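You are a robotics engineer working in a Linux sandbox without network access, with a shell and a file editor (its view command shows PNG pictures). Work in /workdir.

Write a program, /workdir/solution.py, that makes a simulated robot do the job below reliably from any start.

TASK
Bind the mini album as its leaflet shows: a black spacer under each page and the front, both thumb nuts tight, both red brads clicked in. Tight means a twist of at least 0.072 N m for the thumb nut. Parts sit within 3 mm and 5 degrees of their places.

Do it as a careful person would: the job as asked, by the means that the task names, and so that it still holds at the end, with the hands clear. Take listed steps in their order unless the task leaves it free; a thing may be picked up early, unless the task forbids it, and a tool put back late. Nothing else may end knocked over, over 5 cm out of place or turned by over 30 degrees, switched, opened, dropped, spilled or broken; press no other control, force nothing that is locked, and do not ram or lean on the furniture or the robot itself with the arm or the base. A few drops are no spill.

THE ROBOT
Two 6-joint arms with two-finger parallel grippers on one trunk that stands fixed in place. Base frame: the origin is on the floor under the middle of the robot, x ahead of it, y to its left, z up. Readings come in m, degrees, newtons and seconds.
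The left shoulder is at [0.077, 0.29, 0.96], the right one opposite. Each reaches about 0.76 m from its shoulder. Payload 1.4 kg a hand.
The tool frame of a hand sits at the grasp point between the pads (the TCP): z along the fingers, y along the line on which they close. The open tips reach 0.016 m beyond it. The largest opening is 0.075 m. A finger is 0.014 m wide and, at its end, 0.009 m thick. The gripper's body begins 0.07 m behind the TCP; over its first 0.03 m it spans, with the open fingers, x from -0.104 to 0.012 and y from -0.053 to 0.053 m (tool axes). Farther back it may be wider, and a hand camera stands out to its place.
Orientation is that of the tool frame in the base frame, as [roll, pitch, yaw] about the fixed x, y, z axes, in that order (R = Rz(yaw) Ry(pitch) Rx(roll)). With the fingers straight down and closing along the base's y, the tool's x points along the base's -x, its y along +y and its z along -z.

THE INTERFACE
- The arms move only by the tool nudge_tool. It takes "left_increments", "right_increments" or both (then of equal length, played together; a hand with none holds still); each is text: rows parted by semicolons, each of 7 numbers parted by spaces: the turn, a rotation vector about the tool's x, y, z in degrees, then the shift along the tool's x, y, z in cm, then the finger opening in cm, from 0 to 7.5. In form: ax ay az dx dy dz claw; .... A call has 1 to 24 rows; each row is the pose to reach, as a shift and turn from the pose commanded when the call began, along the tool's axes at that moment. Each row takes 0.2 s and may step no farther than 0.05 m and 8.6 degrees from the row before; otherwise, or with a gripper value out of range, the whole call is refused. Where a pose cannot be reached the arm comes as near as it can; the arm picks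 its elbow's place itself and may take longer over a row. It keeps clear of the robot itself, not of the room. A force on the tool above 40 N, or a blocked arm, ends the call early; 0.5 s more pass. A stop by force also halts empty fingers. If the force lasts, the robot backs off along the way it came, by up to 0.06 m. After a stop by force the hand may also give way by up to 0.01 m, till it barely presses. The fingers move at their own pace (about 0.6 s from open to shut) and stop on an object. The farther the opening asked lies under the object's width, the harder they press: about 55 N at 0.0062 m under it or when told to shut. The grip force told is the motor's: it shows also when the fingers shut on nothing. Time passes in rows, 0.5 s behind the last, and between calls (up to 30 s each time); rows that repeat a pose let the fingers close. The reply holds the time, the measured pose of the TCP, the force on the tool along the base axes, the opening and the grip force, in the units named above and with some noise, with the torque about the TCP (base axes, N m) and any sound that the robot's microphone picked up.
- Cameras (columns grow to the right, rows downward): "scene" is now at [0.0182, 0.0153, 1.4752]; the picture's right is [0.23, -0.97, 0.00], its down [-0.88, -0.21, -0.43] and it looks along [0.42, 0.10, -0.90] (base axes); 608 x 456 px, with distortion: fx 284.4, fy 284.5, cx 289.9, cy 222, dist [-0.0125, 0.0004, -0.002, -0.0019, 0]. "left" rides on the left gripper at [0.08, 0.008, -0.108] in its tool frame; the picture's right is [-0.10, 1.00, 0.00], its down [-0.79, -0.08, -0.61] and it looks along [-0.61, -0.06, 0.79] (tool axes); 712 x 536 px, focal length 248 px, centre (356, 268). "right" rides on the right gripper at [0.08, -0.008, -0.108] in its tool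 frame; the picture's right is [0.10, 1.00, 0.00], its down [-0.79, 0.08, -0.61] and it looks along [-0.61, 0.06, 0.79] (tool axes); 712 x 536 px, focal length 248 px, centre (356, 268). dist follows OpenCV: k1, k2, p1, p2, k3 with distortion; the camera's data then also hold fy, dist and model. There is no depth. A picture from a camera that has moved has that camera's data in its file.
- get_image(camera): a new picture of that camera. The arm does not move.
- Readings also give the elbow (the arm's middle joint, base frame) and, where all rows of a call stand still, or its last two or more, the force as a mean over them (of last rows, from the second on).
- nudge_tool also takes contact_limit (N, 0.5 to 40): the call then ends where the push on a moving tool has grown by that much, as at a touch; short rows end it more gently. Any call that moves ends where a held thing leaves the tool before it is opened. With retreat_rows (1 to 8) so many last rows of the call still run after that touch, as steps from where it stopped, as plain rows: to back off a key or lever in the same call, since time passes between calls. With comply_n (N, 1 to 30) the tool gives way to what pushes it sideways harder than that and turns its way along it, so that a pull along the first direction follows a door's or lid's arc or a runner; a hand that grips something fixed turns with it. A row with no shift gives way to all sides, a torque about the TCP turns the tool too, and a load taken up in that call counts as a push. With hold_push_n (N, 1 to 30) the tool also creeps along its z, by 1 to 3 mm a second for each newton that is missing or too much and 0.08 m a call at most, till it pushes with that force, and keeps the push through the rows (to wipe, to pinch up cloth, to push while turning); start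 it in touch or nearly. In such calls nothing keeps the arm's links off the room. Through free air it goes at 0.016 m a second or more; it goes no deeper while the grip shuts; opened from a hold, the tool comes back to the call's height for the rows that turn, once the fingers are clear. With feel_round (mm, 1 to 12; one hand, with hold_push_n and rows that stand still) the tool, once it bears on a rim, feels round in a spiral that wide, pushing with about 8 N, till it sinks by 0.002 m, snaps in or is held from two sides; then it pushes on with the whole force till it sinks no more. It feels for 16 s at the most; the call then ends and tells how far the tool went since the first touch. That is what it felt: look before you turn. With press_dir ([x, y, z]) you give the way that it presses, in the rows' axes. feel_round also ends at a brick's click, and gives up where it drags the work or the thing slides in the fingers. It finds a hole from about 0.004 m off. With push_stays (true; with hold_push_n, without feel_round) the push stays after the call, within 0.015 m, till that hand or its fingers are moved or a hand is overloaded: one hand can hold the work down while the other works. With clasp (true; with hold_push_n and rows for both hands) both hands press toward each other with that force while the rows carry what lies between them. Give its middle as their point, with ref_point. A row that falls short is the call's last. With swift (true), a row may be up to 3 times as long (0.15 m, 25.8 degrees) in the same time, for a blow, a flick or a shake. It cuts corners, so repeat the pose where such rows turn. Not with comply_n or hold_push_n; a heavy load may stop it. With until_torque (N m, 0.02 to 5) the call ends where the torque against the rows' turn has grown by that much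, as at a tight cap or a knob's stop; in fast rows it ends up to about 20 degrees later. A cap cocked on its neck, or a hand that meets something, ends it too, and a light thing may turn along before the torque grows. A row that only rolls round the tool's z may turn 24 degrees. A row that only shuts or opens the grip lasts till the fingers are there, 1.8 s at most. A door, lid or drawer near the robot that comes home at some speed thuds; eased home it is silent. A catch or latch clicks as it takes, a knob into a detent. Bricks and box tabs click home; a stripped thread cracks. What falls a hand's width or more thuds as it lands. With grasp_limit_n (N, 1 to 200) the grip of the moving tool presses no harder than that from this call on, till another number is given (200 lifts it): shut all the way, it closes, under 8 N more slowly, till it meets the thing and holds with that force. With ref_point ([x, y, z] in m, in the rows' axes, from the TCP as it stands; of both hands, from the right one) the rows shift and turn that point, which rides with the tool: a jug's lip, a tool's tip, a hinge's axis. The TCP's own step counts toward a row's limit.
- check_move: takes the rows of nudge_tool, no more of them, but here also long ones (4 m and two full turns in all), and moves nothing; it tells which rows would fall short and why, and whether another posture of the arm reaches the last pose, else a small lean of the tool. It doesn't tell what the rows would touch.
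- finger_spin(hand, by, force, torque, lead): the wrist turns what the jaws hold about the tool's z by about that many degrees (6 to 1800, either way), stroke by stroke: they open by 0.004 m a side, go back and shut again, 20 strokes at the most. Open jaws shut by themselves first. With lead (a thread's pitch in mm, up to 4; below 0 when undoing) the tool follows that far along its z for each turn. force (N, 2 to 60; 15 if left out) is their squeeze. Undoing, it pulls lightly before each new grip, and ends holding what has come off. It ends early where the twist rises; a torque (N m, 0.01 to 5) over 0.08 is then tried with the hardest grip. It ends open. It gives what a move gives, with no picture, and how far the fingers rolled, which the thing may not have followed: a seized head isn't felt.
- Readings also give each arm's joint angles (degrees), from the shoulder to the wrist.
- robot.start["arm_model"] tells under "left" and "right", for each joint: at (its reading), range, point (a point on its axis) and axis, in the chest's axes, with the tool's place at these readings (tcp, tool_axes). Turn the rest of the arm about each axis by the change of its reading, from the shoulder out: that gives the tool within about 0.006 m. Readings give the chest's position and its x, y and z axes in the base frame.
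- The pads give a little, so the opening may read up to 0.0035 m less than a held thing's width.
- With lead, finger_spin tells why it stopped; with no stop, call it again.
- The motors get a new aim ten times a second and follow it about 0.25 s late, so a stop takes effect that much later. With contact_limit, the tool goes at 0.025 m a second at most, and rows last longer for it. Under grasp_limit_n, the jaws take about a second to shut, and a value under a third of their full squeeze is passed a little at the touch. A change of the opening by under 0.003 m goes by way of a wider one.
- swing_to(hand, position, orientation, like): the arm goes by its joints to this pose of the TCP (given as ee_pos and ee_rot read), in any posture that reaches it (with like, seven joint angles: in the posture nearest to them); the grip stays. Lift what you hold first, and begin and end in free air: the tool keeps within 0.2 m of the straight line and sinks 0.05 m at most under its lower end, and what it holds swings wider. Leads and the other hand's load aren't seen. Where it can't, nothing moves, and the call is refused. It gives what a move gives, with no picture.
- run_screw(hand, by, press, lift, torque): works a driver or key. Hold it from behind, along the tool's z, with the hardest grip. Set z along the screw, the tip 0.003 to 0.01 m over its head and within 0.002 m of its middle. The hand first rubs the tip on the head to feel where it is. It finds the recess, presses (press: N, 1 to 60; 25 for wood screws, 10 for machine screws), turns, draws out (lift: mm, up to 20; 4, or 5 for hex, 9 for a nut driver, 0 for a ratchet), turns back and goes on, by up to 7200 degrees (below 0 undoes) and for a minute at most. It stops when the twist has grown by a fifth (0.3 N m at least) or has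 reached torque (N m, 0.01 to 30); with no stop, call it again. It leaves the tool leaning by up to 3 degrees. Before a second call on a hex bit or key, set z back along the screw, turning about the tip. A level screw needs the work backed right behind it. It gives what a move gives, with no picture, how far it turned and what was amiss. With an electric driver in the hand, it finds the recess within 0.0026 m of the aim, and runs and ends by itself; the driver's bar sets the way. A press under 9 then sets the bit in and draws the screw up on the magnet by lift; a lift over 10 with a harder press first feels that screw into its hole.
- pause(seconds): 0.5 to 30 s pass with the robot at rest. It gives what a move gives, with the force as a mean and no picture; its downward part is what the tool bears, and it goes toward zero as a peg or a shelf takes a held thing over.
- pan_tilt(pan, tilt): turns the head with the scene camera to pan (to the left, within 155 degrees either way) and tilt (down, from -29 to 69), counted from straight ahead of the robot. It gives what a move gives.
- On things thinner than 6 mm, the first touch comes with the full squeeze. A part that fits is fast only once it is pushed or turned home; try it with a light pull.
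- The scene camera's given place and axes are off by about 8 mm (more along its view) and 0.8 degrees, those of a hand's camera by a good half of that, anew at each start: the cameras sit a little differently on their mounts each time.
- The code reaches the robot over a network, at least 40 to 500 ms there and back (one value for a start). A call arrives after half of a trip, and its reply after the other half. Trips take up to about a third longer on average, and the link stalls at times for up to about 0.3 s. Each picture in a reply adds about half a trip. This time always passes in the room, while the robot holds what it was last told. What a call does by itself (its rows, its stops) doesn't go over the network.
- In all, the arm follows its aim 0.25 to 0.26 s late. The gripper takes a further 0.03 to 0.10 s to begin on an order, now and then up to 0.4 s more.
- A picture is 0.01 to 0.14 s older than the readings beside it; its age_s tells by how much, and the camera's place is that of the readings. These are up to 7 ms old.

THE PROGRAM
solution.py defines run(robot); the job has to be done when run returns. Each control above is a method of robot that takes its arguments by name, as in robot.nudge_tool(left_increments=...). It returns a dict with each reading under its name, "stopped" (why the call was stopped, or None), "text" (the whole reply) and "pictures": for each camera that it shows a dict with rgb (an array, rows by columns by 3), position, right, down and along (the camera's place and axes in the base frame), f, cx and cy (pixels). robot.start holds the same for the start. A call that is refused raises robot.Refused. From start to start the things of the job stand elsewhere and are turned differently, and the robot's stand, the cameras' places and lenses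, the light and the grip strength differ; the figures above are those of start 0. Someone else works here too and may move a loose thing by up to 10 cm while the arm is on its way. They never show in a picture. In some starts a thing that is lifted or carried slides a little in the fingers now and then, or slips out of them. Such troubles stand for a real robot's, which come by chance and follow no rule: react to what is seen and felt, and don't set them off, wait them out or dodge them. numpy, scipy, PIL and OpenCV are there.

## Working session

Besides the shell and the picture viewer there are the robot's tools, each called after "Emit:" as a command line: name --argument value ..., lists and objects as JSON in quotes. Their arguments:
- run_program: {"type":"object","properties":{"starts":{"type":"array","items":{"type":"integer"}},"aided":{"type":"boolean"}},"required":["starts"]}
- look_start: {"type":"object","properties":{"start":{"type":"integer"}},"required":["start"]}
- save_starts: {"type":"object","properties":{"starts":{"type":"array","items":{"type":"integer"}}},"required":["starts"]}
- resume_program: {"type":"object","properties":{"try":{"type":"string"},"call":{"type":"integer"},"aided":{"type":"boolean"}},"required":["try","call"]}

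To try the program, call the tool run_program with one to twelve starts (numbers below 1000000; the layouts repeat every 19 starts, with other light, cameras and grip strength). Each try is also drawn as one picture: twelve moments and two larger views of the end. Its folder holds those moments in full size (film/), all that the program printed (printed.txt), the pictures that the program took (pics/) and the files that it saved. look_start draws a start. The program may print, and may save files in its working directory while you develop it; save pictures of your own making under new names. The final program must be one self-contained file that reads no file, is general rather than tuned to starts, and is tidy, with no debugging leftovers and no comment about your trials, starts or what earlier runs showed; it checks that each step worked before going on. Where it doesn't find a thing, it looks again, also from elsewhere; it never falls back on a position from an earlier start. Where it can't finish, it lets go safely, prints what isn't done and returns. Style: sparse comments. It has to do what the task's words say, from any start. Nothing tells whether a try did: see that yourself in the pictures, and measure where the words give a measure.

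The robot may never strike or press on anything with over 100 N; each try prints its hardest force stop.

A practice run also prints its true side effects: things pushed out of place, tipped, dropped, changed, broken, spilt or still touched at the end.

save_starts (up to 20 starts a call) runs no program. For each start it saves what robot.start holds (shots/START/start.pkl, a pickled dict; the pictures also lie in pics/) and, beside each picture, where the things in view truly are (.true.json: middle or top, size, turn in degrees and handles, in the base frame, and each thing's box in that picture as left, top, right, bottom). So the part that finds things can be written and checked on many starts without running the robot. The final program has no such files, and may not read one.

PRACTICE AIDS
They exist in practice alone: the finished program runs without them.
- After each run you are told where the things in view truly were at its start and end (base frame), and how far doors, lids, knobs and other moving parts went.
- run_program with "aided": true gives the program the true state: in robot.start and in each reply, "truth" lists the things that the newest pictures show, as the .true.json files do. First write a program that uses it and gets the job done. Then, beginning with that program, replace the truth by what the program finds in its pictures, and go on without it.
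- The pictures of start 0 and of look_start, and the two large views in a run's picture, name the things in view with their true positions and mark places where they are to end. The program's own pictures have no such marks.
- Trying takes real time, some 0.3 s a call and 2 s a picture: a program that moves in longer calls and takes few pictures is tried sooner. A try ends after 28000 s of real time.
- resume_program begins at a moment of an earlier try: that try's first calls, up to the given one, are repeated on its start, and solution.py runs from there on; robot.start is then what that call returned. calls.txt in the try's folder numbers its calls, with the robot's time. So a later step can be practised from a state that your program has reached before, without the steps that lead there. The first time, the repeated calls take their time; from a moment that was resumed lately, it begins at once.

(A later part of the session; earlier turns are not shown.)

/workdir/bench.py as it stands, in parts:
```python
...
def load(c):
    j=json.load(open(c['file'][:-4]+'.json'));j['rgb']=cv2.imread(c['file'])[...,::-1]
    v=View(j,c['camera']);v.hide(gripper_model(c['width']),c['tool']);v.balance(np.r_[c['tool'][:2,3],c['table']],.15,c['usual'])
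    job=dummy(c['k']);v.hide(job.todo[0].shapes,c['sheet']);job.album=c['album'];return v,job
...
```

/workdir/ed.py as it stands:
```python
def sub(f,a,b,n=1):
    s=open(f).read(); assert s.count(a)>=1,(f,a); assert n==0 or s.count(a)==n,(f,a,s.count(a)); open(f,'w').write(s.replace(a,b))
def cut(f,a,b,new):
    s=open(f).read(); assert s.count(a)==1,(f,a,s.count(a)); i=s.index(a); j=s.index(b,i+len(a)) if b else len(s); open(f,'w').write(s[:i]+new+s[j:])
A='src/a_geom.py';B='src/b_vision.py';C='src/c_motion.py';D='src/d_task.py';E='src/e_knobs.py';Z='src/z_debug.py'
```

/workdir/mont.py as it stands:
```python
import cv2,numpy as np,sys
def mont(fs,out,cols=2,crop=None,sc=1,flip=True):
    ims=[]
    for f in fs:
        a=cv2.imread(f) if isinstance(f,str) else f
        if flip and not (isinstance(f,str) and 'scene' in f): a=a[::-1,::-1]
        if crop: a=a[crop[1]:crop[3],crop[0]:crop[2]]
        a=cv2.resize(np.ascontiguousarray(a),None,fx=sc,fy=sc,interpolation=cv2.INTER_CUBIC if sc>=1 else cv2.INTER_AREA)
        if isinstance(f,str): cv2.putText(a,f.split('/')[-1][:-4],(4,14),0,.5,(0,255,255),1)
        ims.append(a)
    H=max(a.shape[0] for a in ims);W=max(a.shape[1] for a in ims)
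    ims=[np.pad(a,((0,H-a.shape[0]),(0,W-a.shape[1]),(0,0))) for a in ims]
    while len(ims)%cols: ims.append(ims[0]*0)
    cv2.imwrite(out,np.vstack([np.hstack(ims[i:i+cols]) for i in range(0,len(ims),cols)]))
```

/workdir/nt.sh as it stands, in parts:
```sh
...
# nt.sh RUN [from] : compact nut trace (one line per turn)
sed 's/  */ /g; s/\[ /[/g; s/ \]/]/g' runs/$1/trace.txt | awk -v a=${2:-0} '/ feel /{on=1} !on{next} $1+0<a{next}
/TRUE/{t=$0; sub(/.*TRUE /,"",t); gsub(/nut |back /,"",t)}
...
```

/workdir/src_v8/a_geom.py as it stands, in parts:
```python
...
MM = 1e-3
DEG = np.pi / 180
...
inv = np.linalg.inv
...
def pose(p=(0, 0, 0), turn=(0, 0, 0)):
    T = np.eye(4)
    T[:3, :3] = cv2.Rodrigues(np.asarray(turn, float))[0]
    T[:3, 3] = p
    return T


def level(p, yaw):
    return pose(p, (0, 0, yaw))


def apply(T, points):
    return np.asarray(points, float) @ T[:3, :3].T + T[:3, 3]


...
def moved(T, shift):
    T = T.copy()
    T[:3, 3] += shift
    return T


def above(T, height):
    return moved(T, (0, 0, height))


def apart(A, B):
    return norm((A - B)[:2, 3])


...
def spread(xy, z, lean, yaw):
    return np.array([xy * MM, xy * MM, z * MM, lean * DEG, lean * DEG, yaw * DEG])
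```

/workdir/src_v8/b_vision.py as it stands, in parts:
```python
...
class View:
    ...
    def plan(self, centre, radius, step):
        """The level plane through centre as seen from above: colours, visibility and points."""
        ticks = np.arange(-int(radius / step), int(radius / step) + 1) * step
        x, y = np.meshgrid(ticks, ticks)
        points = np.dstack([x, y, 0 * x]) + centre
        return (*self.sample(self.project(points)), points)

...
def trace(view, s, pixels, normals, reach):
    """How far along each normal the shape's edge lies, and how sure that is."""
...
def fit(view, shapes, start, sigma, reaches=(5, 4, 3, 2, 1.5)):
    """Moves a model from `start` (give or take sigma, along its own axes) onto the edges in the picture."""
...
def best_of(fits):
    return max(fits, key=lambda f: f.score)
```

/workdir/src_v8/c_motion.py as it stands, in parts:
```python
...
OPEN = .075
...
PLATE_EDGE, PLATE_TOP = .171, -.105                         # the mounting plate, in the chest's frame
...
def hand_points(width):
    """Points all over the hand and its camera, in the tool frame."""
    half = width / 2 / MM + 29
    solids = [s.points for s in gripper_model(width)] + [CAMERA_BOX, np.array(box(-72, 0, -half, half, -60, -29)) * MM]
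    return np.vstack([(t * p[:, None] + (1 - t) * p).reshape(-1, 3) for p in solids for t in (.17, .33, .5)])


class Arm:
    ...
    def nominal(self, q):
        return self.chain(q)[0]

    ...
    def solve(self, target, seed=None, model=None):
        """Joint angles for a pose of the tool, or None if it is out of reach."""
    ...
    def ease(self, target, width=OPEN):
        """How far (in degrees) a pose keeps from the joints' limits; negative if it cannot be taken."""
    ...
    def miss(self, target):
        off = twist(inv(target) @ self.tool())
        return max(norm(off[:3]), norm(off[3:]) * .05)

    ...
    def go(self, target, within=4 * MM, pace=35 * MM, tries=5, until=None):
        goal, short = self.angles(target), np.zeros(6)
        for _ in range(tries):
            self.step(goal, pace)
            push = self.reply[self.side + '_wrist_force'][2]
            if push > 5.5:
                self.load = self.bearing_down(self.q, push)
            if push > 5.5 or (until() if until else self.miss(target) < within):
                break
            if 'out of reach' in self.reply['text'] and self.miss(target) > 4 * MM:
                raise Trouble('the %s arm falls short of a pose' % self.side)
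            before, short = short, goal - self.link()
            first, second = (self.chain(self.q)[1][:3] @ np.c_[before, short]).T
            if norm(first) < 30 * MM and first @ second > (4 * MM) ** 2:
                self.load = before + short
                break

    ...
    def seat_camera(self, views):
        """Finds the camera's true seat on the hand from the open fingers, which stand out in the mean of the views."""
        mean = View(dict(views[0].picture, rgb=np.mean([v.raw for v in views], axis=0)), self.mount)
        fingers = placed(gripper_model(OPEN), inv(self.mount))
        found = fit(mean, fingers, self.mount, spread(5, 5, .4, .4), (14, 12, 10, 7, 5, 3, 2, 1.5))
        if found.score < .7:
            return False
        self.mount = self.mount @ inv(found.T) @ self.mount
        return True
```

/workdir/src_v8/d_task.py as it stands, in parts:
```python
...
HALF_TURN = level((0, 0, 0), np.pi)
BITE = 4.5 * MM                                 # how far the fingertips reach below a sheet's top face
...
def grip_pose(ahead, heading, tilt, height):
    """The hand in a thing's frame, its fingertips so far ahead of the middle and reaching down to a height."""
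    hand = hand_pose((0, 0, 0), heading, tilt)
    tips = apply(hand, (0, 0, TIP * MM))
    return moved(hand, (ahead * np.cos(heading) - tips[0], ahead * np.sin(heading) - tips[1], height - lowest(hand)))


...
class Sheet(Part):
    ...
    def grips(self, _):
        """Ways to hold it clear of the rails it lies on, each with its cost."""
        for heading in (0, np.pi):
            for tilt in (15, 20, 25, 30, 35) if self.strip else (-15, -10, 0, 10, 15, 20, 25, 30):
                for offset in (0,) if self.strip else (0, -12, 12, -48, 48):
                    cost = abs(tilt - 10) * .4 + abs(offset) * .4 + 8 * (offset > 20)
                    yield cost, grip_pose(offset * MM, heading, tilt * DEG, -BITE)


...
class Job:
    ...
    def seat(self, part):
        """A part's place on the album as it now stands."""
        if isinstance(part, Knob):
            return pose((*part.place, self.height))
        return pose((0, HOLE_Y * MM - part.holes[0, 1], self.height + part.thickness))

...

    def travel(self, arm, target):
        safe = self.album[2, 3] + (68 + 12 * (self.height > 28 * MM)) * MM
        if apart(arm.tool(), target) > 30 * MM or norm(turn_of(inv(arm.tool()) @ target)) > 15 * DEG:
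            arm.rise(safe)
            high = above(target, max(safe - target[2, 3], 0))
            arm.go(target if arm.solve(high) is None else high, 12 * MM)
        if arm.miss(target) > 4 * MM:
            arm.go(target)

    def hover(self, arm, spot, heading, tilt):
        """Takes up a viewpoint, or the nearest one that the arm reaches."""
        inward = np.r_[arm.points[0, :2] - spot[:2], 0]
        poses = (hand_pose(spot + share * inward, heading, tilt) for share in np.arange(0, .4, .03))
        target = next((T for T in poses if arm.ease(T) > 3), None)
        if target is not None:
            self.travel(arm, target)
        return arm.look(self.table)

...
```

```bash
cd /workdir; python3 - <<'E'
import cv2,numpy as np
ims=[cv2.imread('runs/018_start32/o%03d.jpg'%n) for n in (7,13,19)]
print([i.shape for i in ims])
cv2.imwrite('v/a.png',np.hstack([i[200:800,212:812] for i in ims]))
E
sed -n '10,80p;483,530p' runs/018_start36/trace.txt | grep -v "TRUE\|learn" | cut -c1-230
```

```text
[(842, 1024, 3), (842, 1024, 3), (842, 1024, 3)]
    6    o001 brass 1.0 14 [ 0.28  0.4   0.03 -0.    0.    0.05] (5 fits)
    6  find_album -> [371.3 -21.5 776.6] yaw -45.1 lean 0.0
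      spacer [519.9   5.4 779.7] yaw 38.4 lean 0.0
      blue [261.3  79.  776.8] yaw -133.6 lean 0.0
      spacer [488.9  40.8 779.9] yaw 37.5 lean 0.0
      red [ 580.7 -195.5  777.1] yaw 41.6 lean 0.0
      spacer [461.6  77.4 779.9] yaw 38.4 lean 0.0
      cream [ 521.3 -129.4  777. ] yaw 42.0 lean 0.0
      spacer [432.3 113.4 779.6] yaw 38.6 lean 0.0
      green [196.2 140.6 777.5] yaw -134.2 lean 0.0
      spacer [402.7 149.5 779.1] yaw 38.5 lean 0.0
      front [319.8 259.1 778.4] yaw -58.5 lean 0.0
      nut [653.6 -85.1 762.4] yaw 0.0 lean 0.0
      nut [612.4 -51.7 762.2] yaw 0.0 lean 0.0
      brad [643.1 -15.3 772.1] yaw 0.0 lean 0.0
      brad [678.5 -50.6 772.1] yaw 0.0 lean 0.0
   26   go -> [371. -22. 897.] x2 off [ 5.48 -4.71  3.97] [-1.66 -1.88 -0.42] F [3.1, -3.5, -0.7] w 75.3
   26   TEXT left hand out of reach, approached as far as the arm can: row 1 (row 1: joint 4 at its end (1 is at the shoulder); short by 0.004 m and 2.0 degrees)
   26   go TROUBLE the left arm falls short of a pose
   26   calibrate TROUBLE the left arm falls short of a pose
   29   TEXT left hand out of reach, approached as far as the arm can: row 1 (row 1: joint 4 at its end (1 is at the shoulder); short by 0.006 m and 1.0 degrees)
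   29   go TROUBLE the left arm falls short of a pose
   29   calibrate TROUBLE the left arm falls short of a pose
   32   go -> [371. -22. 897.] x6 off [-3.54  2.17 -4.63] [ 0.22  0.35 -0.13] F [-6.8, 8.9, -4.3] w 75.3
   38   go -> [386.  21. 867.] x2 off [ 1.34 -0.67  0.57] [-0.32 -0.41  0.24] F [1.0, -0.4, 0.6] w 75.3
   41   go -> [413. -65. 872.] x1 off [-0.16  0.09 -3.13] [ 0.16  0.41 -0.21] F [1.3, -0.3, 1.4] w 75.3
   45   go -> [329. -35. 867.] x1 off [-1.35  1.32  2.37] [-0.09  0.05 -0.13] F [5.2, -6.1, 0.7] w 75.3
   49   go -> [343.   7. 862.] x1 off [ 1.39 -0.02 -1.33] [ 0.35 -0.08 -0.11] F [2.8, -2.4, 0.3] w 75.3
   49     o002 walnut 0.98 439 [-0.05  0.09  0.48  0.3   0.24 -0.03] (12 fits)
   49     o003 walnut 0.98 684 [-0.01 -0.01 -0.01  0.06 -0.01 -0.01] 
   49     o004 walnut 0.97 645 [-0.04  0.01  0.09  0.06  0.02  0.02] 
   49     o005 walnut 0.99 634 [ 0.    0.    0.06  0.09  0.04 -0.01] 
   49     o006 walnut 0.97 432 [-0.23  0.11  0.52  0.2   0.19 -0.07] 
   49     o007 black 1.0 78 [ 1.2   0.33  0.89 -0.02 -0.01 -0.01] 
   49  calibrate -> left J [0.01 0.53 0.78 3.26 1.   0.2 ] sag [ 0.04 -0.8  -1.21] base [11.13  4.33 18.15] tool [-0.17 -0.25 -0.72  0.11  0.32  0.01]
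   53   go -> [345.  26. 887.] x1 off [-0.22  0.36 -0.36] [-0.05 -0.07  0.3 ] F [-0.4, -1.5, 0.0] w 75.3
   57   go -> [ 245.  372. 1017.] x1 off [-1.02 -0.43 -1.65] [ 0.14  0.38 -0.58] F [0.1, -0.8, -0.4] w 75.3
   60   go -> [371. -22. 897.] x1 off [4.27 4.05 3.77] [ 0.89 -0.55 -0.44] F [0.8, 0.8, 1.1] w 74.8
   61   go -> [371. -22. 897.] x1 off [-0.64 -1.04 -0.03] [-0.42  0.16  0.16] F [6.5, 3.7, 1.0] w 74.8
   65   go -> [330.  -5. 867.] x1 off [ 0.27 -0.23  1.77] [-0.05 -0.13  0.13] F [2.1, 1.6, 0.4] w 74.8
   69   go -> [416.  18. 872.] x1 off [ 0.48 -0.3  -1.33] [-0.2   0.22 -0.16] F [-2.0, -1.0, -0.7] w 74.8
   73   go -> [383. -65. 867.] x1 off [ 0.55 -0.34  0.87] [ 0.08 -0.41  0.02] F [3.2, 4.2, 0.4] w 74.8
   76   go -> [342. -48. 862.] x1 off [-0.18  0.4  -1.63] [0.16 0.42 0.16] F [-3.8, -3.6, -0.3] w 74.8
   76     o008 walnut 0.98 449 [-0.   -0.03 -0.    0.1  -0.01 -0.02] (2 fits)
   76     o009 walnut 0.96 630 [ 0.08 -0.25  0.63 -0.31 -0.27 -0.12] 
   76     o010 walnut 0.99 562 [-0.01 -0.02  0.    0.02 -0.01 -0.01] 
   76     o011 walnut 0.97 631 [-0.03 -0.03  0.13 -0.12  0.04 -0.03] 
   76     o012 walnut 0.99 401 [-0.01 -0.02  0.01  0.05 -0.02 -0.01] 
   76     o013 black 1.0 85 [ 2.87  3.26 -6.27 -0.07  0.08  0.02] 
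   76  calibrate -> right J [-0.3  -0.1   0.49  2.25  0.26  3.22] sag [ 0.06 -0.57 -0.9 ] base [ 3.96  3.58 14.59] tool [ 0.15  0.39 -0.72 -0.24  0.4   0.24]
   76  bind ==== spacer call 34
  391  bind ==== green call 216
  391   plan -> None
  391   plan -> green cost 16 right grip [-12.   0.  12.] tilt 0
  391   plan -> green cost 16 right grip [12.  0. 12.] tilt 0
  391   plan -> None
  391   bind TROUBLE the green lies out of reach
  391  recover green
  397   grip -> w 75.1 f 0.1
  399   go -> [383.   3. 857.] x1 off [-0.96 -0.68 -1.07] [-0.22  0.17 -0.16] F [-3.5, -5.6, -1.8] w 75.1
  399  recover -> None
  399  find green
  400   go -> [382.   2. 887.] x1 off [-0.53 -0.07 -0.71] [-0.01 -0.02 -0.  ] F [0.7, 0.2, -0.5] w 75.1
  404   go -> [ 242. -360. 1015.] x1 off [-0.48 -0.06  0.68] [-0.   -0.16  0.23] F [-4.9, 1.1, -3.7] w 75.1
  406   TEXT left hand out of reach, approached as far as the arm can: row 6 (row 6: the arm would meet the robot's body; short by 0.013 m and 3.0 degrees)
  406   go TROUBLE the left arm falls short of a pose
  408   go -> [ 245.  372. 1017.] x2 off [ 1.61  0.47 -0.59] [ 0.3   0.79 -0.58] F [-0.8, -1.8, -3.6] w 75.3
  411   go -> [170.  55. 922.] x1 off [ 2.11 -3.56 -3.22] [-0.68  0.17 -0.56] F [-0.6, -2.5, -0.2] w 75.1
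  414   go -> [170.  55. 922.] x2 off [ 0.85 -0.27  2.83] [0.62 0.06 0.  ] F [-0.1, 1.5, 0.1] w 75.1
  418     o072 green 0.75 191 [ 1.11  0.36  2.44 -0.1   0.16  0.65] (4 fits)
  418   go -> [ 242. -360. 1015.] x1 off [-2.35 -0.81  1.73] [-0.18 -1.1   0.03] F [-1.1, 0.5, -1.4] w 75.1
  421   go -> [222. 125. 922.] x1 off [ 2.44 -0.94  1.11] [-0.07 -0.89  0.82] F [3.0, -0.6, 0.4] w 75.3
  425     o073 green 0.68 347 [ 0.32 -0.46 -0.02 -0.18 -0.03  1.51] (4 fits)
  425   go -> [ 245.  372. 1017.] x1 off [ 3.72 -1.08 -2.11] [-0.11  0.4  -0.84] F [-0.2, -1.5, -2.3] w 75.3
  428   go -> [304. -82. 922.] x1 off [-2.38 -2.1  -6.03] [-0.4   1.58 -0.57] F [-0.5, -2.3, -1.3] w 75.1
  430   go -> [304. -82. 922.] x2 off [-0.58  0.75 -0.99] [0.16 0.03 0.06] F [-3.5, -3.8, -1.6] w 75.1
  434     o074 green 0.46 37 [ 3.05 -0.08  0.71  0.03 -0.02 -6.04] (4 fits)
  434   go -> [ 242. -360. 1015.] x1 off [-0.51 -1.27  3.2 ] [-0.41 -0.69 -0.25] F [-0.5, 0.3, -1.3] w 75.1
  434    o075 green 0.95 49 [-1.5   1.24  0.11  0.   -0.    1.07] (4 fits)
  434  find -> [194.5 187.3 777.4] yaw -43.7 lean 0.0
  434  bind ==== green call 236
  434   plan -> green cost 54 right grip [51.  0. 12.] tilt -10
  434   plan -> green cost 22 right grip [-12.   0.  12.] tilt 0
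  434   plan -> green cost 22 right grip [12.  0. 12.] tilt 0
  434   plan -> None
  444    go -> [231. 152. 845.] x1 off [-0.8   3.11  2.15] [ 0.78  0.49 -0.17] F [1.1, 0.0, 1.1] w 75.1
  445    go -> [231. 152. 835.] x1 off [-0.69 -1.7  -1.98] [-0.51  0.16  0.07] F [1.4, 2.1, 2.0] w 75.1
  445      o076 green 0.88 381 [ 0.01 -0.03  0.02  0.07  0.04  0.03] (12 fits)
  445    sight -> True [197.4 146.1 780.5] yaw -134.0 lean 1.1
  445   take -> False
  445  bind ==== green call 239
  445   plan -> None
  445   plan -> green cost 16 right grip [-12.   0.  12.] tilt 0
  445   plan -> green cost 16 right grip [12.  0. 12.] tilt 0
  445   plan -> None
```

View /workdir/v/a.png

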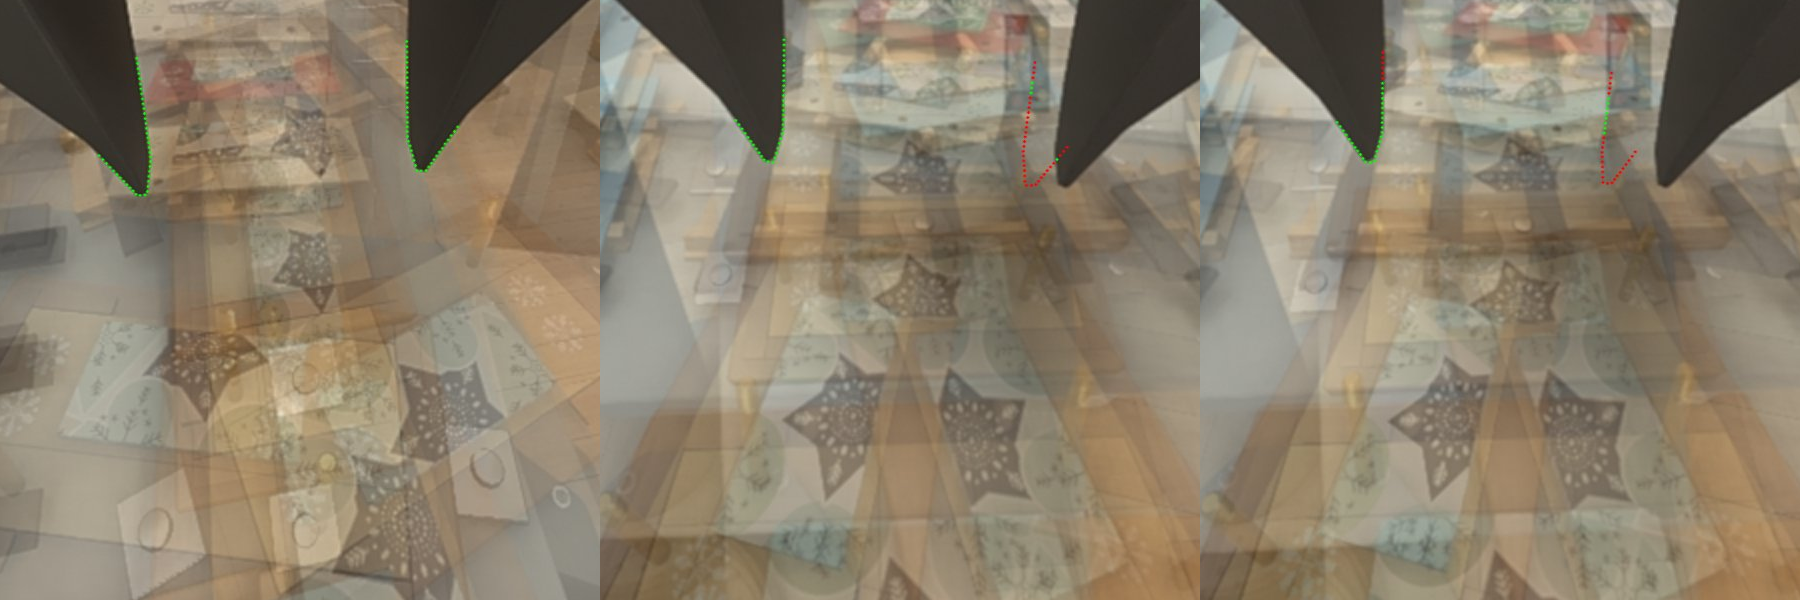

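Emit:
save_starts --starts '[36]'

```text
shots/36: start.pkl, pics/000_scene.true.json, pics/000_right.true.json, pics/000_left.true.json
```

```bash
cd /workdir; cat replay.py; cat lib.py | head -30; grep -h -B1 -A0 "calibrate ->\|o0[01][0-9] black" runs/01[678]_*/trace.txt | grep " o0\(07\|13\) black" | awk '{$1="";print}' | tr -d '[]' | awk '{print $3,$5,$6,$7}' | python3 -c "
import sys,numpy as np
a=np.loadtxt(sys.stdin);print(len(a),np.sort(a[:,0])[:8],a[a[:,0]>.9,1:].std(0),abs(a[a[:,0]>.9,1:]).max(0))"
```

```text
from lib import *
import os
class Run:
    def __init__(s,d):
        s.d=d='runs/'+d;s.L=pickle.load(open(d+'/log.pkl','rb'));s.looks={}
        P=sorted([f for f in os.listdir(d+'/pics') if f.endswith('.png') and 'scene' not in f and not f.startswith('000')],key=lambda f:int(f.split('_')[0]))
        for l,f in zip([l for l in s.L if l[0]=='look'],P): s.looks[l[1]]=(l,d+'/pics/'+f)
    def view(s,n):
        l,f=s.looks[n];j=json.load(open(f[:-4]+'.json'));j['rgb']=cv2.imread(f)[...,::-1]
        v=View(j,l[4]);v.tool,v.width,v.held,v.side,v.table=l[5],l[7],l[11],l[2],l[12];v.hide(gripper_model(l[7]),l[5]);return v.balance(np.r_[l[5][:2,3],l[12]],.15)
    def fits(s,n,colour):
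        F=[l for l in s.L if l[0]=='fit' and l[1]==n and l[2][0]==colour]
        l=max(F,key=lambda l:l[5][2]);return s.looks[n][0][4]@inv(l[3])@l[5][0],l[5][2]
def crop(v,p,r,sc=6,gain=125):
    u=v.project(np.array(p)).astype(int);im=np.clip(v.rgb[...,::-1]*gain,0,255).astype('u1');im=np.pad(im,((200,200),(200,200),(0,0)));u=u+200
    return cv2.resize(im[u[1]-r[1]:u[1]+r[1],u[0]-r[0]:u[0]+r[0]],None,fx=sc,fy=sc,interpolation=cv2.INTER_CUBIC)
import glob,pickle,json
from scipy.optimize import least_squares
src=''.join(open(f).read() for f in sorted(glob.glob('/workdir/src/[a-y]_*.py')))
exec(compile(src,'sol','exec'))
np.set_printoptions(suppress=True,linewidth=200,precision=2)
from mont import mont
def cam_of(pic):
    T=np.eye(4);T[:3,:3]=Rotation.from_matrix(np.array([pic['right'],pic['down'],pic['along']]).T).as_matrix();T[:3,3]=pic['position'];return T
def draw(view,items,sc=3,pad=15):
    im=cv2.resize(np.clip(view.rgb[...,::-1]*125,0,255).astype('u1'),None,fx=sc,fy=sc,interpolation=cv2.INTER_CUBIC);U=[]
    hid=cv2.resize(view.hidden,None,fx=sc,fy=sc,interpolation=cv2.INTER_NEAREST)
    cv2.drawContours(im,cv2.findContours(hid,cv2.RETR_LIST,cv2.CHAIN_APPROX_NONE)[0],-1,(255,0,255),1)
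    for shapes,T in items:
        C=inv(view.camera)@T
        for s,p,n in outline(view,shapes,C):
            if len(p)<3: continue
            u=view.pixels(apply(C,p));o,w=trace(view,s,u,n,2);U.append(u)
            for a,b,c in zip(u,o,w): cv2.circle(im,tuple(np.round(((a+.5)*sc-.5)*4).astype(int)),3,(0,255,0) if c>.3 and abs(b)<1 else (0,0,255),-1,cv2.LINE_AA,2)
    if not U: return im[::sc,::sc]
    U=np.vstack(U);a=np.maximum(U.min(0)-pad,0).astype(int)*sc;b=(U.max(0)+pad).astype(int)*sc
    return im[a[1]:b[1],a[0]:b[0]]
64 [0.54 0.97 0.99 1.   1.   1.   1.   1.  ] [3.0726783  3.02673513 5.46061624] [ 7.58  6.34 14.46]
```

```bash
cd /workdir; cat > an69.py <<'E'
from lib import *
class R: start=pickle.load(open('shots/36/start.pkl','rb'))
job=Job(R)
r,l=job.arms
l.errors[:18]=np.r_[np.array([0.01,0.53,0.78,3.26,1.,0.2,0.04,-0.8,-1.21])*DEG,np.array([11.13,4.33,18.15])*MM,np.zeros(6)]
r.errors[:18]=np.r_[np.array([-0.3,-0.1,0.49,2.25,0.26,3.22,0.06,-0.57,-0.9])*DEG,np.array([3.96,3.58,14.59])*MM,np.zeros(6)]
print(r.chest[:3,3],r.low/DEG,r.high/DEG,l.low/DEG,l.high/DEG)
T=level((.1974,.1461,.7805),-134*DEG);G=level((.3713,-.0215,.7766+.024),-45*DEG)
def why(arm,t,w):
    q=arm.solve(t)
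    if q is None: return 'unr'
    m=min(np.maximum(x-PLATE_EDGE,z-PLATE_TOP).min() for x,_,z in [apply(inv(arm.chest)@X,hand_points(w)).T for X in (moved(t,-arm.errors[9:12]),arm.nominal(q))])
    room=np.minimum(q-arm.low,arm.high-q)/DEG
    return '%d/j%d:%d'%(m/MM,room.argmin(),room.min())
for arm in (r,l):
  for h in (0,np.pi):
    print(arm.side,h)
    for tilt in (-35,-25,-15,0,15,30,40):
        print('  ',tilt,*['%12s %12s |'%(why(arm,T@grip_pose(o*MM,h,tilt*DEG,-BITE),OPEN),why(arm,above(T,.055)@grip_pose(o*MM,h,tilt*DEG,-BITE),OPEN)) for o in (-48,0,48)],why(arm,G@grip_pose(0,h,tilt*DEG,-BITE),OPEN))
E
python3 an69.py; python3 -c "
import cv2;im=cv2.imread('/workdir/shots/36/pics/000_scene.png');cv2.imwrite('/workdir/v/a.png',cv2.resize(im,None,fx=2,fy=2,interpolation=cv2.INTER_CUBIC))"
```

```text
[0.   0.   0.96] [-148.  -88.    2.  -88.    2. -118.] [173. 118. 175.  88. 178. 118.] [-148.  -88.    2.  -88.    2. -118.] [173. 118. 175.  88. 178. 118.]
right 0
   -35          unr          unr |          unr          unr |          unr          unr | 161/j3:28
   -25          unr          unr |          unr          unr |          unr          unr | 145/j3:34
   -15          unr          unr |          unr          unr |          unr          unr | 130/j3:38
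   0          unr          unr |          unr          unr |          unr          unr | 108/j5:40
   15          unr          unr |          unr          unr |          unr          unr | 84/j5:33
   30          unr          unr |          unr          unr |          unr          unr | 67/j5:26
   40          unr          unr |          unr          unr |          unr          unr | 59/j5:20
right 3.141592653589793
   -35          unr          unr |          unr          unr |          unr          unr | 51/j3:36
   -25          unr          unr |          unr          unr |          unr          unr | 57/j5:38
   -15    -48/j3:11     -38/j3:1 |          unr          unr |          unr          unr | 66/j5:34
   0    -52/j3:38    -38/j3:28 |    -27/j3:27    -13/j3:17 |          unr          unr | 85/j5:27
   15    -57/j3:60    -38/j3:50 |    -36/j3:54    -16/j3:44 |    -17/j3:45      4/j3:36 | 103/j5:20
   30    -62/j2:60    -38/j2:64 |    -47/j2:72    -19/j3:68 |    -48/j1:71     -1/j3:63 | 121/j5:12
   40    -71/j2:50    -38/j2:53 |    -71/j2:61    -21/j2:63 |    -65/j4:69    -16/j4:69 | 130/j5:6
left 0
   -35    -82/j2:36    -46/j2:38 |    -94/j2:45    -46/j3:40 |   -101/j3:44    -49/j3:33 | unr
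   -25    -63/j2:31    -30/j2:34 |    -86/j2:39    -33/j2:41 |    -85/j2:47    -46/j3:40 | unr
   -15    -57/j2:28    -15/j2:32 |    -71/j2:33    -29/j2:37 |    -74/j2:41    -44/j2:44 | unr
   0    -49/j2:25     -7/j2:30 |    -52/j2:27    -26/j2:32 |    -69/j2:32    -42/j2:37 | 101/j3:30
   15    -33/j5:20      0/j5:20 |    -42/j2:25    -23/j2:31 |    -63/j2:26    -42/j2:32 | 77/j3:57
   30     -19/j5:4       6/j5:4 |    -37/j5:19    -19/j5:19 |    -57/j2:24    -41/j2:29 | 60/j2:64
   40          unr          unr |     -31/j5:7     -17/j5:7 |    -53/j5:24    -41/j5:24 | 53/j2:52
left 3.141592653589793
   -35    -50/j2:29    -41/j2:31 |    -17/j2:36    -17/j2:37 |     16/j2:44     16/j3:41 | unr
   -25    -52/j2:26    -42/j2:29 |    -19/j2:31    -17/j2:34 |     13/j2:38     13/j2:40 | unr
   -15    -53/j2:24    -42/j2:28 |    -24/j2:27    -17/j2:31 |      7/j2:33      8/j2:36 | unr
   0    -58/j5:19    -42/j5:19 |    -33/j2:25    -20/j2:30 |     -6/j2:27      2/j2:32 | unr
   15     -64/j5:6     -42/j5:6 |    -42/j5:19    -23/j5:19 |    -20/j2:25     -1/j2:31 | unr
   30          unr          unr |     -51/j5:3     -25/j5:3 |    -51/j5:18     -7/j5:18 | unr
   40          unr          unr |          unr          unr |     -70/j5:6     -19/j5:6 | unr
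```

View /workdir/v/a.png

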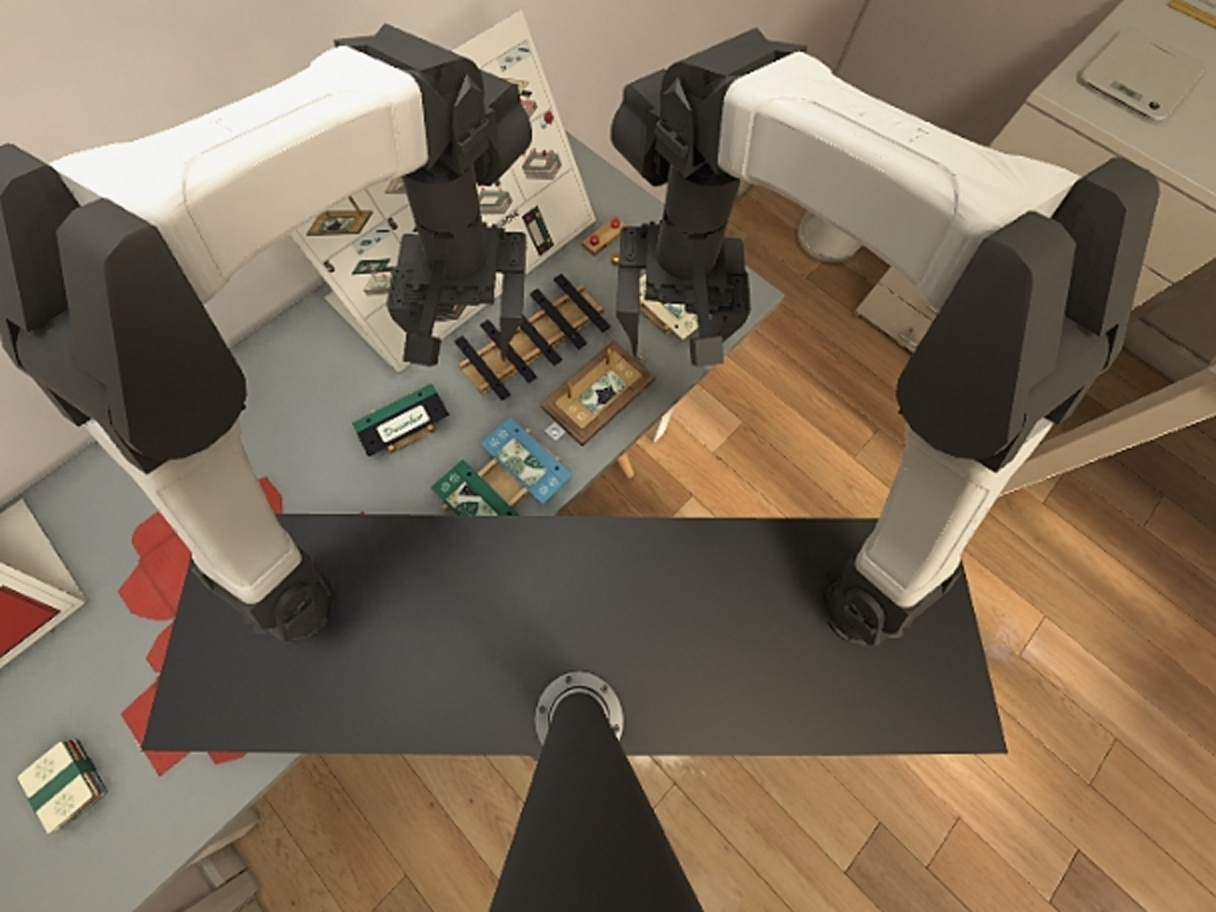

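```bash
cd /workdir; cat > p4.py <<'E'
from ed import *
sub(D,"(-15, -10, 0, 10, 15, 20, 25, 30)","(-28, -22, -15, -10, 0, 10, 15, 20, 25, 30)")
sub(D,"(0, -12, 12, -48, 48)","(0, -12, 12, -48, 48, 55)")
sub(C,"        found = fit(mean, fingers, self.mount, spread(5, 5, .4, .4), (14, 12, 10, 7, 5, 3, 2, 1.5))\n        if found.score < .7:",
"        starts = [self.mount @ pose(shift * MM) for shift in np.vstack([np.diag([7, 7, 12]), np.diag([-7, -7, -12])])]\n"
"        found = best_of(fit(mean, fingers, T, spread(5, 8, .4, .4), (14, 12, 10, 7, 5, 3, 2, 1.5)) for T in [self.mount] + starts)\n"
"        if found.score < .8:")
E
python3 p4.py; cat > an70.py <<'E'
from lib import *
import multiprocessing as mp
def one(a):
    s,seed=a
    class R: start=pickle.load(open('shots/%d/start.pkl'%s,'rb'))
    job=Job(R);rng=np.random.default_rng(seed+100*s)
    sh=rng.normal(size=3)*(5,5,10)*MM
    for arm in job.arms:
        arm.errors[:6]=rng.normal(size=6)*np.array([.7,.7,.7,2,2,2])*DEG;arm.errors[6:9]=np.array([0,-.8,-1])*DEG;arm.errors[9:12]=sh+rng.normal(size=3)*3*MM
    job.album=level(np.array((.377,-.026,.76))+sh,-45*DEG)
    th=json.load(open('shots/%d/pics/000_scene.true.json'%s));th=th['things'] if isinstance(th,dict) else th
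    for side in ('left','right'):
        t=json.load(open('shots/%d/pics/000_%s.true.json'%(s,side)));t=t['things'] if isinstance(t,dict) else t
        th+=[x for x in t if not any(np.allclose(x['centre'],y['centre'],atol=.004) and x['name']==y['name'] for y in th)]
    P=[level(np.r_[t['centre'][:2],.76]+sh,t['yaw']*DEG) for t in th if t['name']=='album page']
    near=sorted([T for T in P if T[0,3]<.4],key=lambda T:-T[0,3]);far=[T for T in P if T[0,3]>.4]
    F=[level(np.r_[t['centre'][:2],.761]+sh,t['yaw']*DEG) for t in th if t['name']=='album front']
    out=[];job.vacant=[]
    for T,sheet,h in [(T,job.todo[1],10) for T in far]+[(T,job.todo[1],h) for T,h in zip(near,(4,22))]+[(T,job.todo[9],28) for T in F]:
        job.height=h*MM;goals=[job.album@job.seat(sheet)]
        way=job.plan(sheet,T,goals);txt='%s%.0f'%(way[1].side[0],way[0]) if way else '--'
        if not way or way[0]>50:
            stops=[V@flip for V in job.vacant if .05<apart(V,T)<.15 for flip in (np.eye(4),HALF_TURN)]
            onward=[job.plan(sheet,V,goals) for V in stops]
            d=job.plan(sheet,T,[V for V,then in zip(stops,onward) if then and then[0]<50])
            txt+='>%s%.0f/%.0f'%(d[1].side[0],d[0],-np.degrees(np.arcsin(d[2][2,0]))) if d else '>NONE'
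        job.vacant.append(T);out.append(txt)
    return s,len(near),out
if __name__=='__main__':
    with mp.Pool(2) as p:
        for r in p.map(one,[(s,k) for s in range(19) for k in range(3)]): print(r[0],r[1],*r[2])
E
time python3 an70.py
```

```text
0 2 r13 r6 r35 -->l41/-10 l7
0 2 r12 r7 l20 -->l18/-22 l6
0 2 r12 r7 l20 -->l21/-15 l6
1 2 r10 r6 r14 -->l14/-10 l6
1 2 r11 r6 r14 -->l18/-10 l7
1 2 r11 r7 l14 -->l14/-10 l6
2 2 r11 r7 r8 -->l20/-15 l7
2 2 r11 r6 l7 -->l16/-15 l6
2 2 r10 r6 l7 -->l18/-22 l6
3 2 r9 r7 l11 -->l23/-22 l6
3 2 r8 r6 r26 -->l41/-10 l6
3 2 r8 r6 l11 -->l20/-28 l6
4 2 r9 r7 l7 -->l42/-10 l6
4 2 r9 r6 l9 -->l42/-10 l6
4 2 r10 r7 l7 -->l42/-10 l6
5 2 r11 r8 l6 -->l42/-10 l7
5 2 r11 r7 r8 -->l43/-15 l6
5 2 r11 r8 l5 -->l42/-10 l6
6 2 r9 r6 l15 -->l41/-10 l6
6 2 r8 r6 r14 -->l39/0 l7
6 2 r8 r6 r15 -->l41/-10 l6
7 2 r10 r6 r13 -->l14/-10 l6
7 2 r9 r6 r34 -->l14/-10 l6
7 2 r9 r6 l29 -->l14/-10 l6
8 2 r11 r8 l12 -->l18/-22 l6
8 2 r8 r6 l12 -->l41/-10 l7
8 2 r9 r7 l12 -->l23/-22 l6
9 2 r9 r6 l15 -->l18/-22 l6
9 2 r9 r6 l21 -->l23/-22 l7
9 2 r10 r7 l13 -->l21/-15 l6
10 2 r11 r6 l9 -->l41/-10 l6
10 2 r11 r6 l9 -->l41/-10 l6
10 2 r10 r6 l11 -->l42/-10 l6
11 2 r11 r8 r38 -->l14/-10 l6
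11 2 r11 r8 l36 -->l14/-10 l7
11 2 r10 r8 r38 -->l14/-10 l6
12 2 r12 r7 l13 -->l16/-15 l6
12 2 r13 r8 l10 -->l20/-15 l6
12 2 r12 r7 l13 -->l21/-15 l6
13 2 r7 r6 r8 -->l14/-10 l6
13 2 r7 r6 r7 -->l18/-22 l7
13 2 r8 r6 l8 -->l21/-28 l6
14 2 r8 r6 l12 -->l20/-28 l6
14 2 r9 r7 r12 -->l18/-22 l6
14 2 r9 r7 r13 -->l18/-22 l6
15 2 r11 r9 r13 -->l41/-10 l7
15 2 r11 r8 l8 -->l25/-28 l6
15 2 r11 r9 l12 -->l42/-10 l6
16 2 r12 r7 l9 -->l23/-22 l6
16 2 r13 r8 l9 -->l41/-10 l6
16 2 r13 r8 l9 -->l20/-28 l6
17 2 r10 r6 l11 -->l41/-10 l7
17 2 r10 r7 l11 -->l41/-10 l6
17 2 r11 r8 l11 -->l41/-10 l6
18 2 r14 r8 r8 -->l42/-10 l6
18 2 r13 r9 l7 -->l42/-10 l6
18 2 r12 r8 l7 -->l42/-10 l6
real	2m58.650s
user	5m20.108s
sys	0m1.230s
```

```bash
cd /workdir; cat > p5.py <<'E'
from ed import *
sub(D,"+ 8 * (offset > 20)","+ 8 * (offset > 20) + 35 * (tilt < -15)")
sub(D,"    def travel(self, arm, target):","    def travel(self, arm, target, within=4 * MM):")
sub(D,"        if arm.miss(target) > 4 * MM:\n            arm.go(target)","        if arm.miss(target) > within:\n            arm.go(target, within)")
sub(D,"if arm.ease(T) > 3), None)\n        if target is not None:\n            self.travel(arm, target)","if arm.ease(T) > 7), None)\n        if target is not None:\n            self.travel(arm, target, 12 * MM)")
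sub(C,"in self.reply['text'] and self.miss(target) > 4 * MM:","in self.reply['text'] and self.miss(target) > max(within, 6 * MM):")
E
python3 p5.py; grep -n "====\|TROUBLE" runs/018_start35/trace.txt | head -40 | cut -c1-120; cat > bt.sh <<'E'
#!/bin/bash
# bt.sh RUN [from [to]] : compact knob trace
sed 's/  */ /g; s/\[ /[/g; s/ \]/]/g' runs/$1/trace.txt | awk -v a=${2:-0} -v b=${3:-9999} -v w=${4:-brad} '$1+0<a||$1+0>b{next}
/TRUE/{t=$0; sub(/.*TRUE /,"",t); n=split(t,x," \\| "); t=""; for(i=1;i<=n;i++) if (x[i] ~ w) t=t " " x[i]; gsub(/brad |nut /,"",t)}
/play ->/{p=$0; sub(/.*F /,"",p); sub(/ M .*f /," f",p)}
/TEXT|TROUBLE|====|plan|grip ->|enter|push_home|tow|knob_height/{print substr($0,1,150)}
/ check ->/{c=$0; sub(/.*-> /,"",c); print $1, "chk", c, "|", t, "|", p; p=""}'
E
```

```text
75:   71  bind ==== spacer call 28
128:  116  bind ==== blue call 55
194:  171  bind ==== spacer call 86
253:  225  bind ==== red call 117
317:  296  bind ==== spacer call 159
379:  348  bind ==== cream call 190
436:  400  bind ==== spacer call 219
499:  450  bind ==== green call 245
524:  481  bind ==== green call 262
574:  525  bind ==== spacer call 286
804:  709   bind TROUBLE the spacer does not go down the posts
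815:  723  bind ==== spacer call 368
887:  775  bind ==== front call 396
934:  811  screw_on ==== nut call 417
951:  829  screw_on ==== nut call 427
978:  853  screw_on ==== nut call 446
1004:  880  screw_on ==== nut call 467
1030:  905  screw_on ==== nut call 489
1056:  933  screw_on ==== nut call 512
1082:  952  screw_on ==== nut call 527
1127:  985  screw_on ==== nut call 553
1322: 1170  screw_on ==== nut call 640
1368: 1202  screw_on ==== nut call 664
1570: 1393  click_in ==== brad call 752
1645: 1448  click_in ==== brad call 782
1802: 1569    enter TROUBLE the brad does not find its way in
1803: 1569   click_in TROUBLE the brad does not find its way in
1817: 1586  click_in ==== brad call 845
1975: 1705    enter TROUBLE the brad does not find its way in
1976: 1705   click_in TROUBLE the brad does not find its way in
1990: 1720  click_in ==== brad call 907
2021: 1754   go TROUBLE the left arm falls short of a pose
2028: 1767   go TROUBLE the left arm falls short of a pose
2034: 1777   go TROUBLE the right arm falls short of a pose
2036: 1778   go TROUBLE the right arm falls short of a pose
2064: 1812   go TROUBLE the left arm falls short of a pose
2071: 1825   go TROUBLE the left arm falls short of a pose
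2077: 1835   go TROUBLE the right arm falls short of a pose
2079: 1836   go TROUBLE the right arm falls short of a pose
2107: 1870   go TROUBLE the left arm falls short of a pose
```

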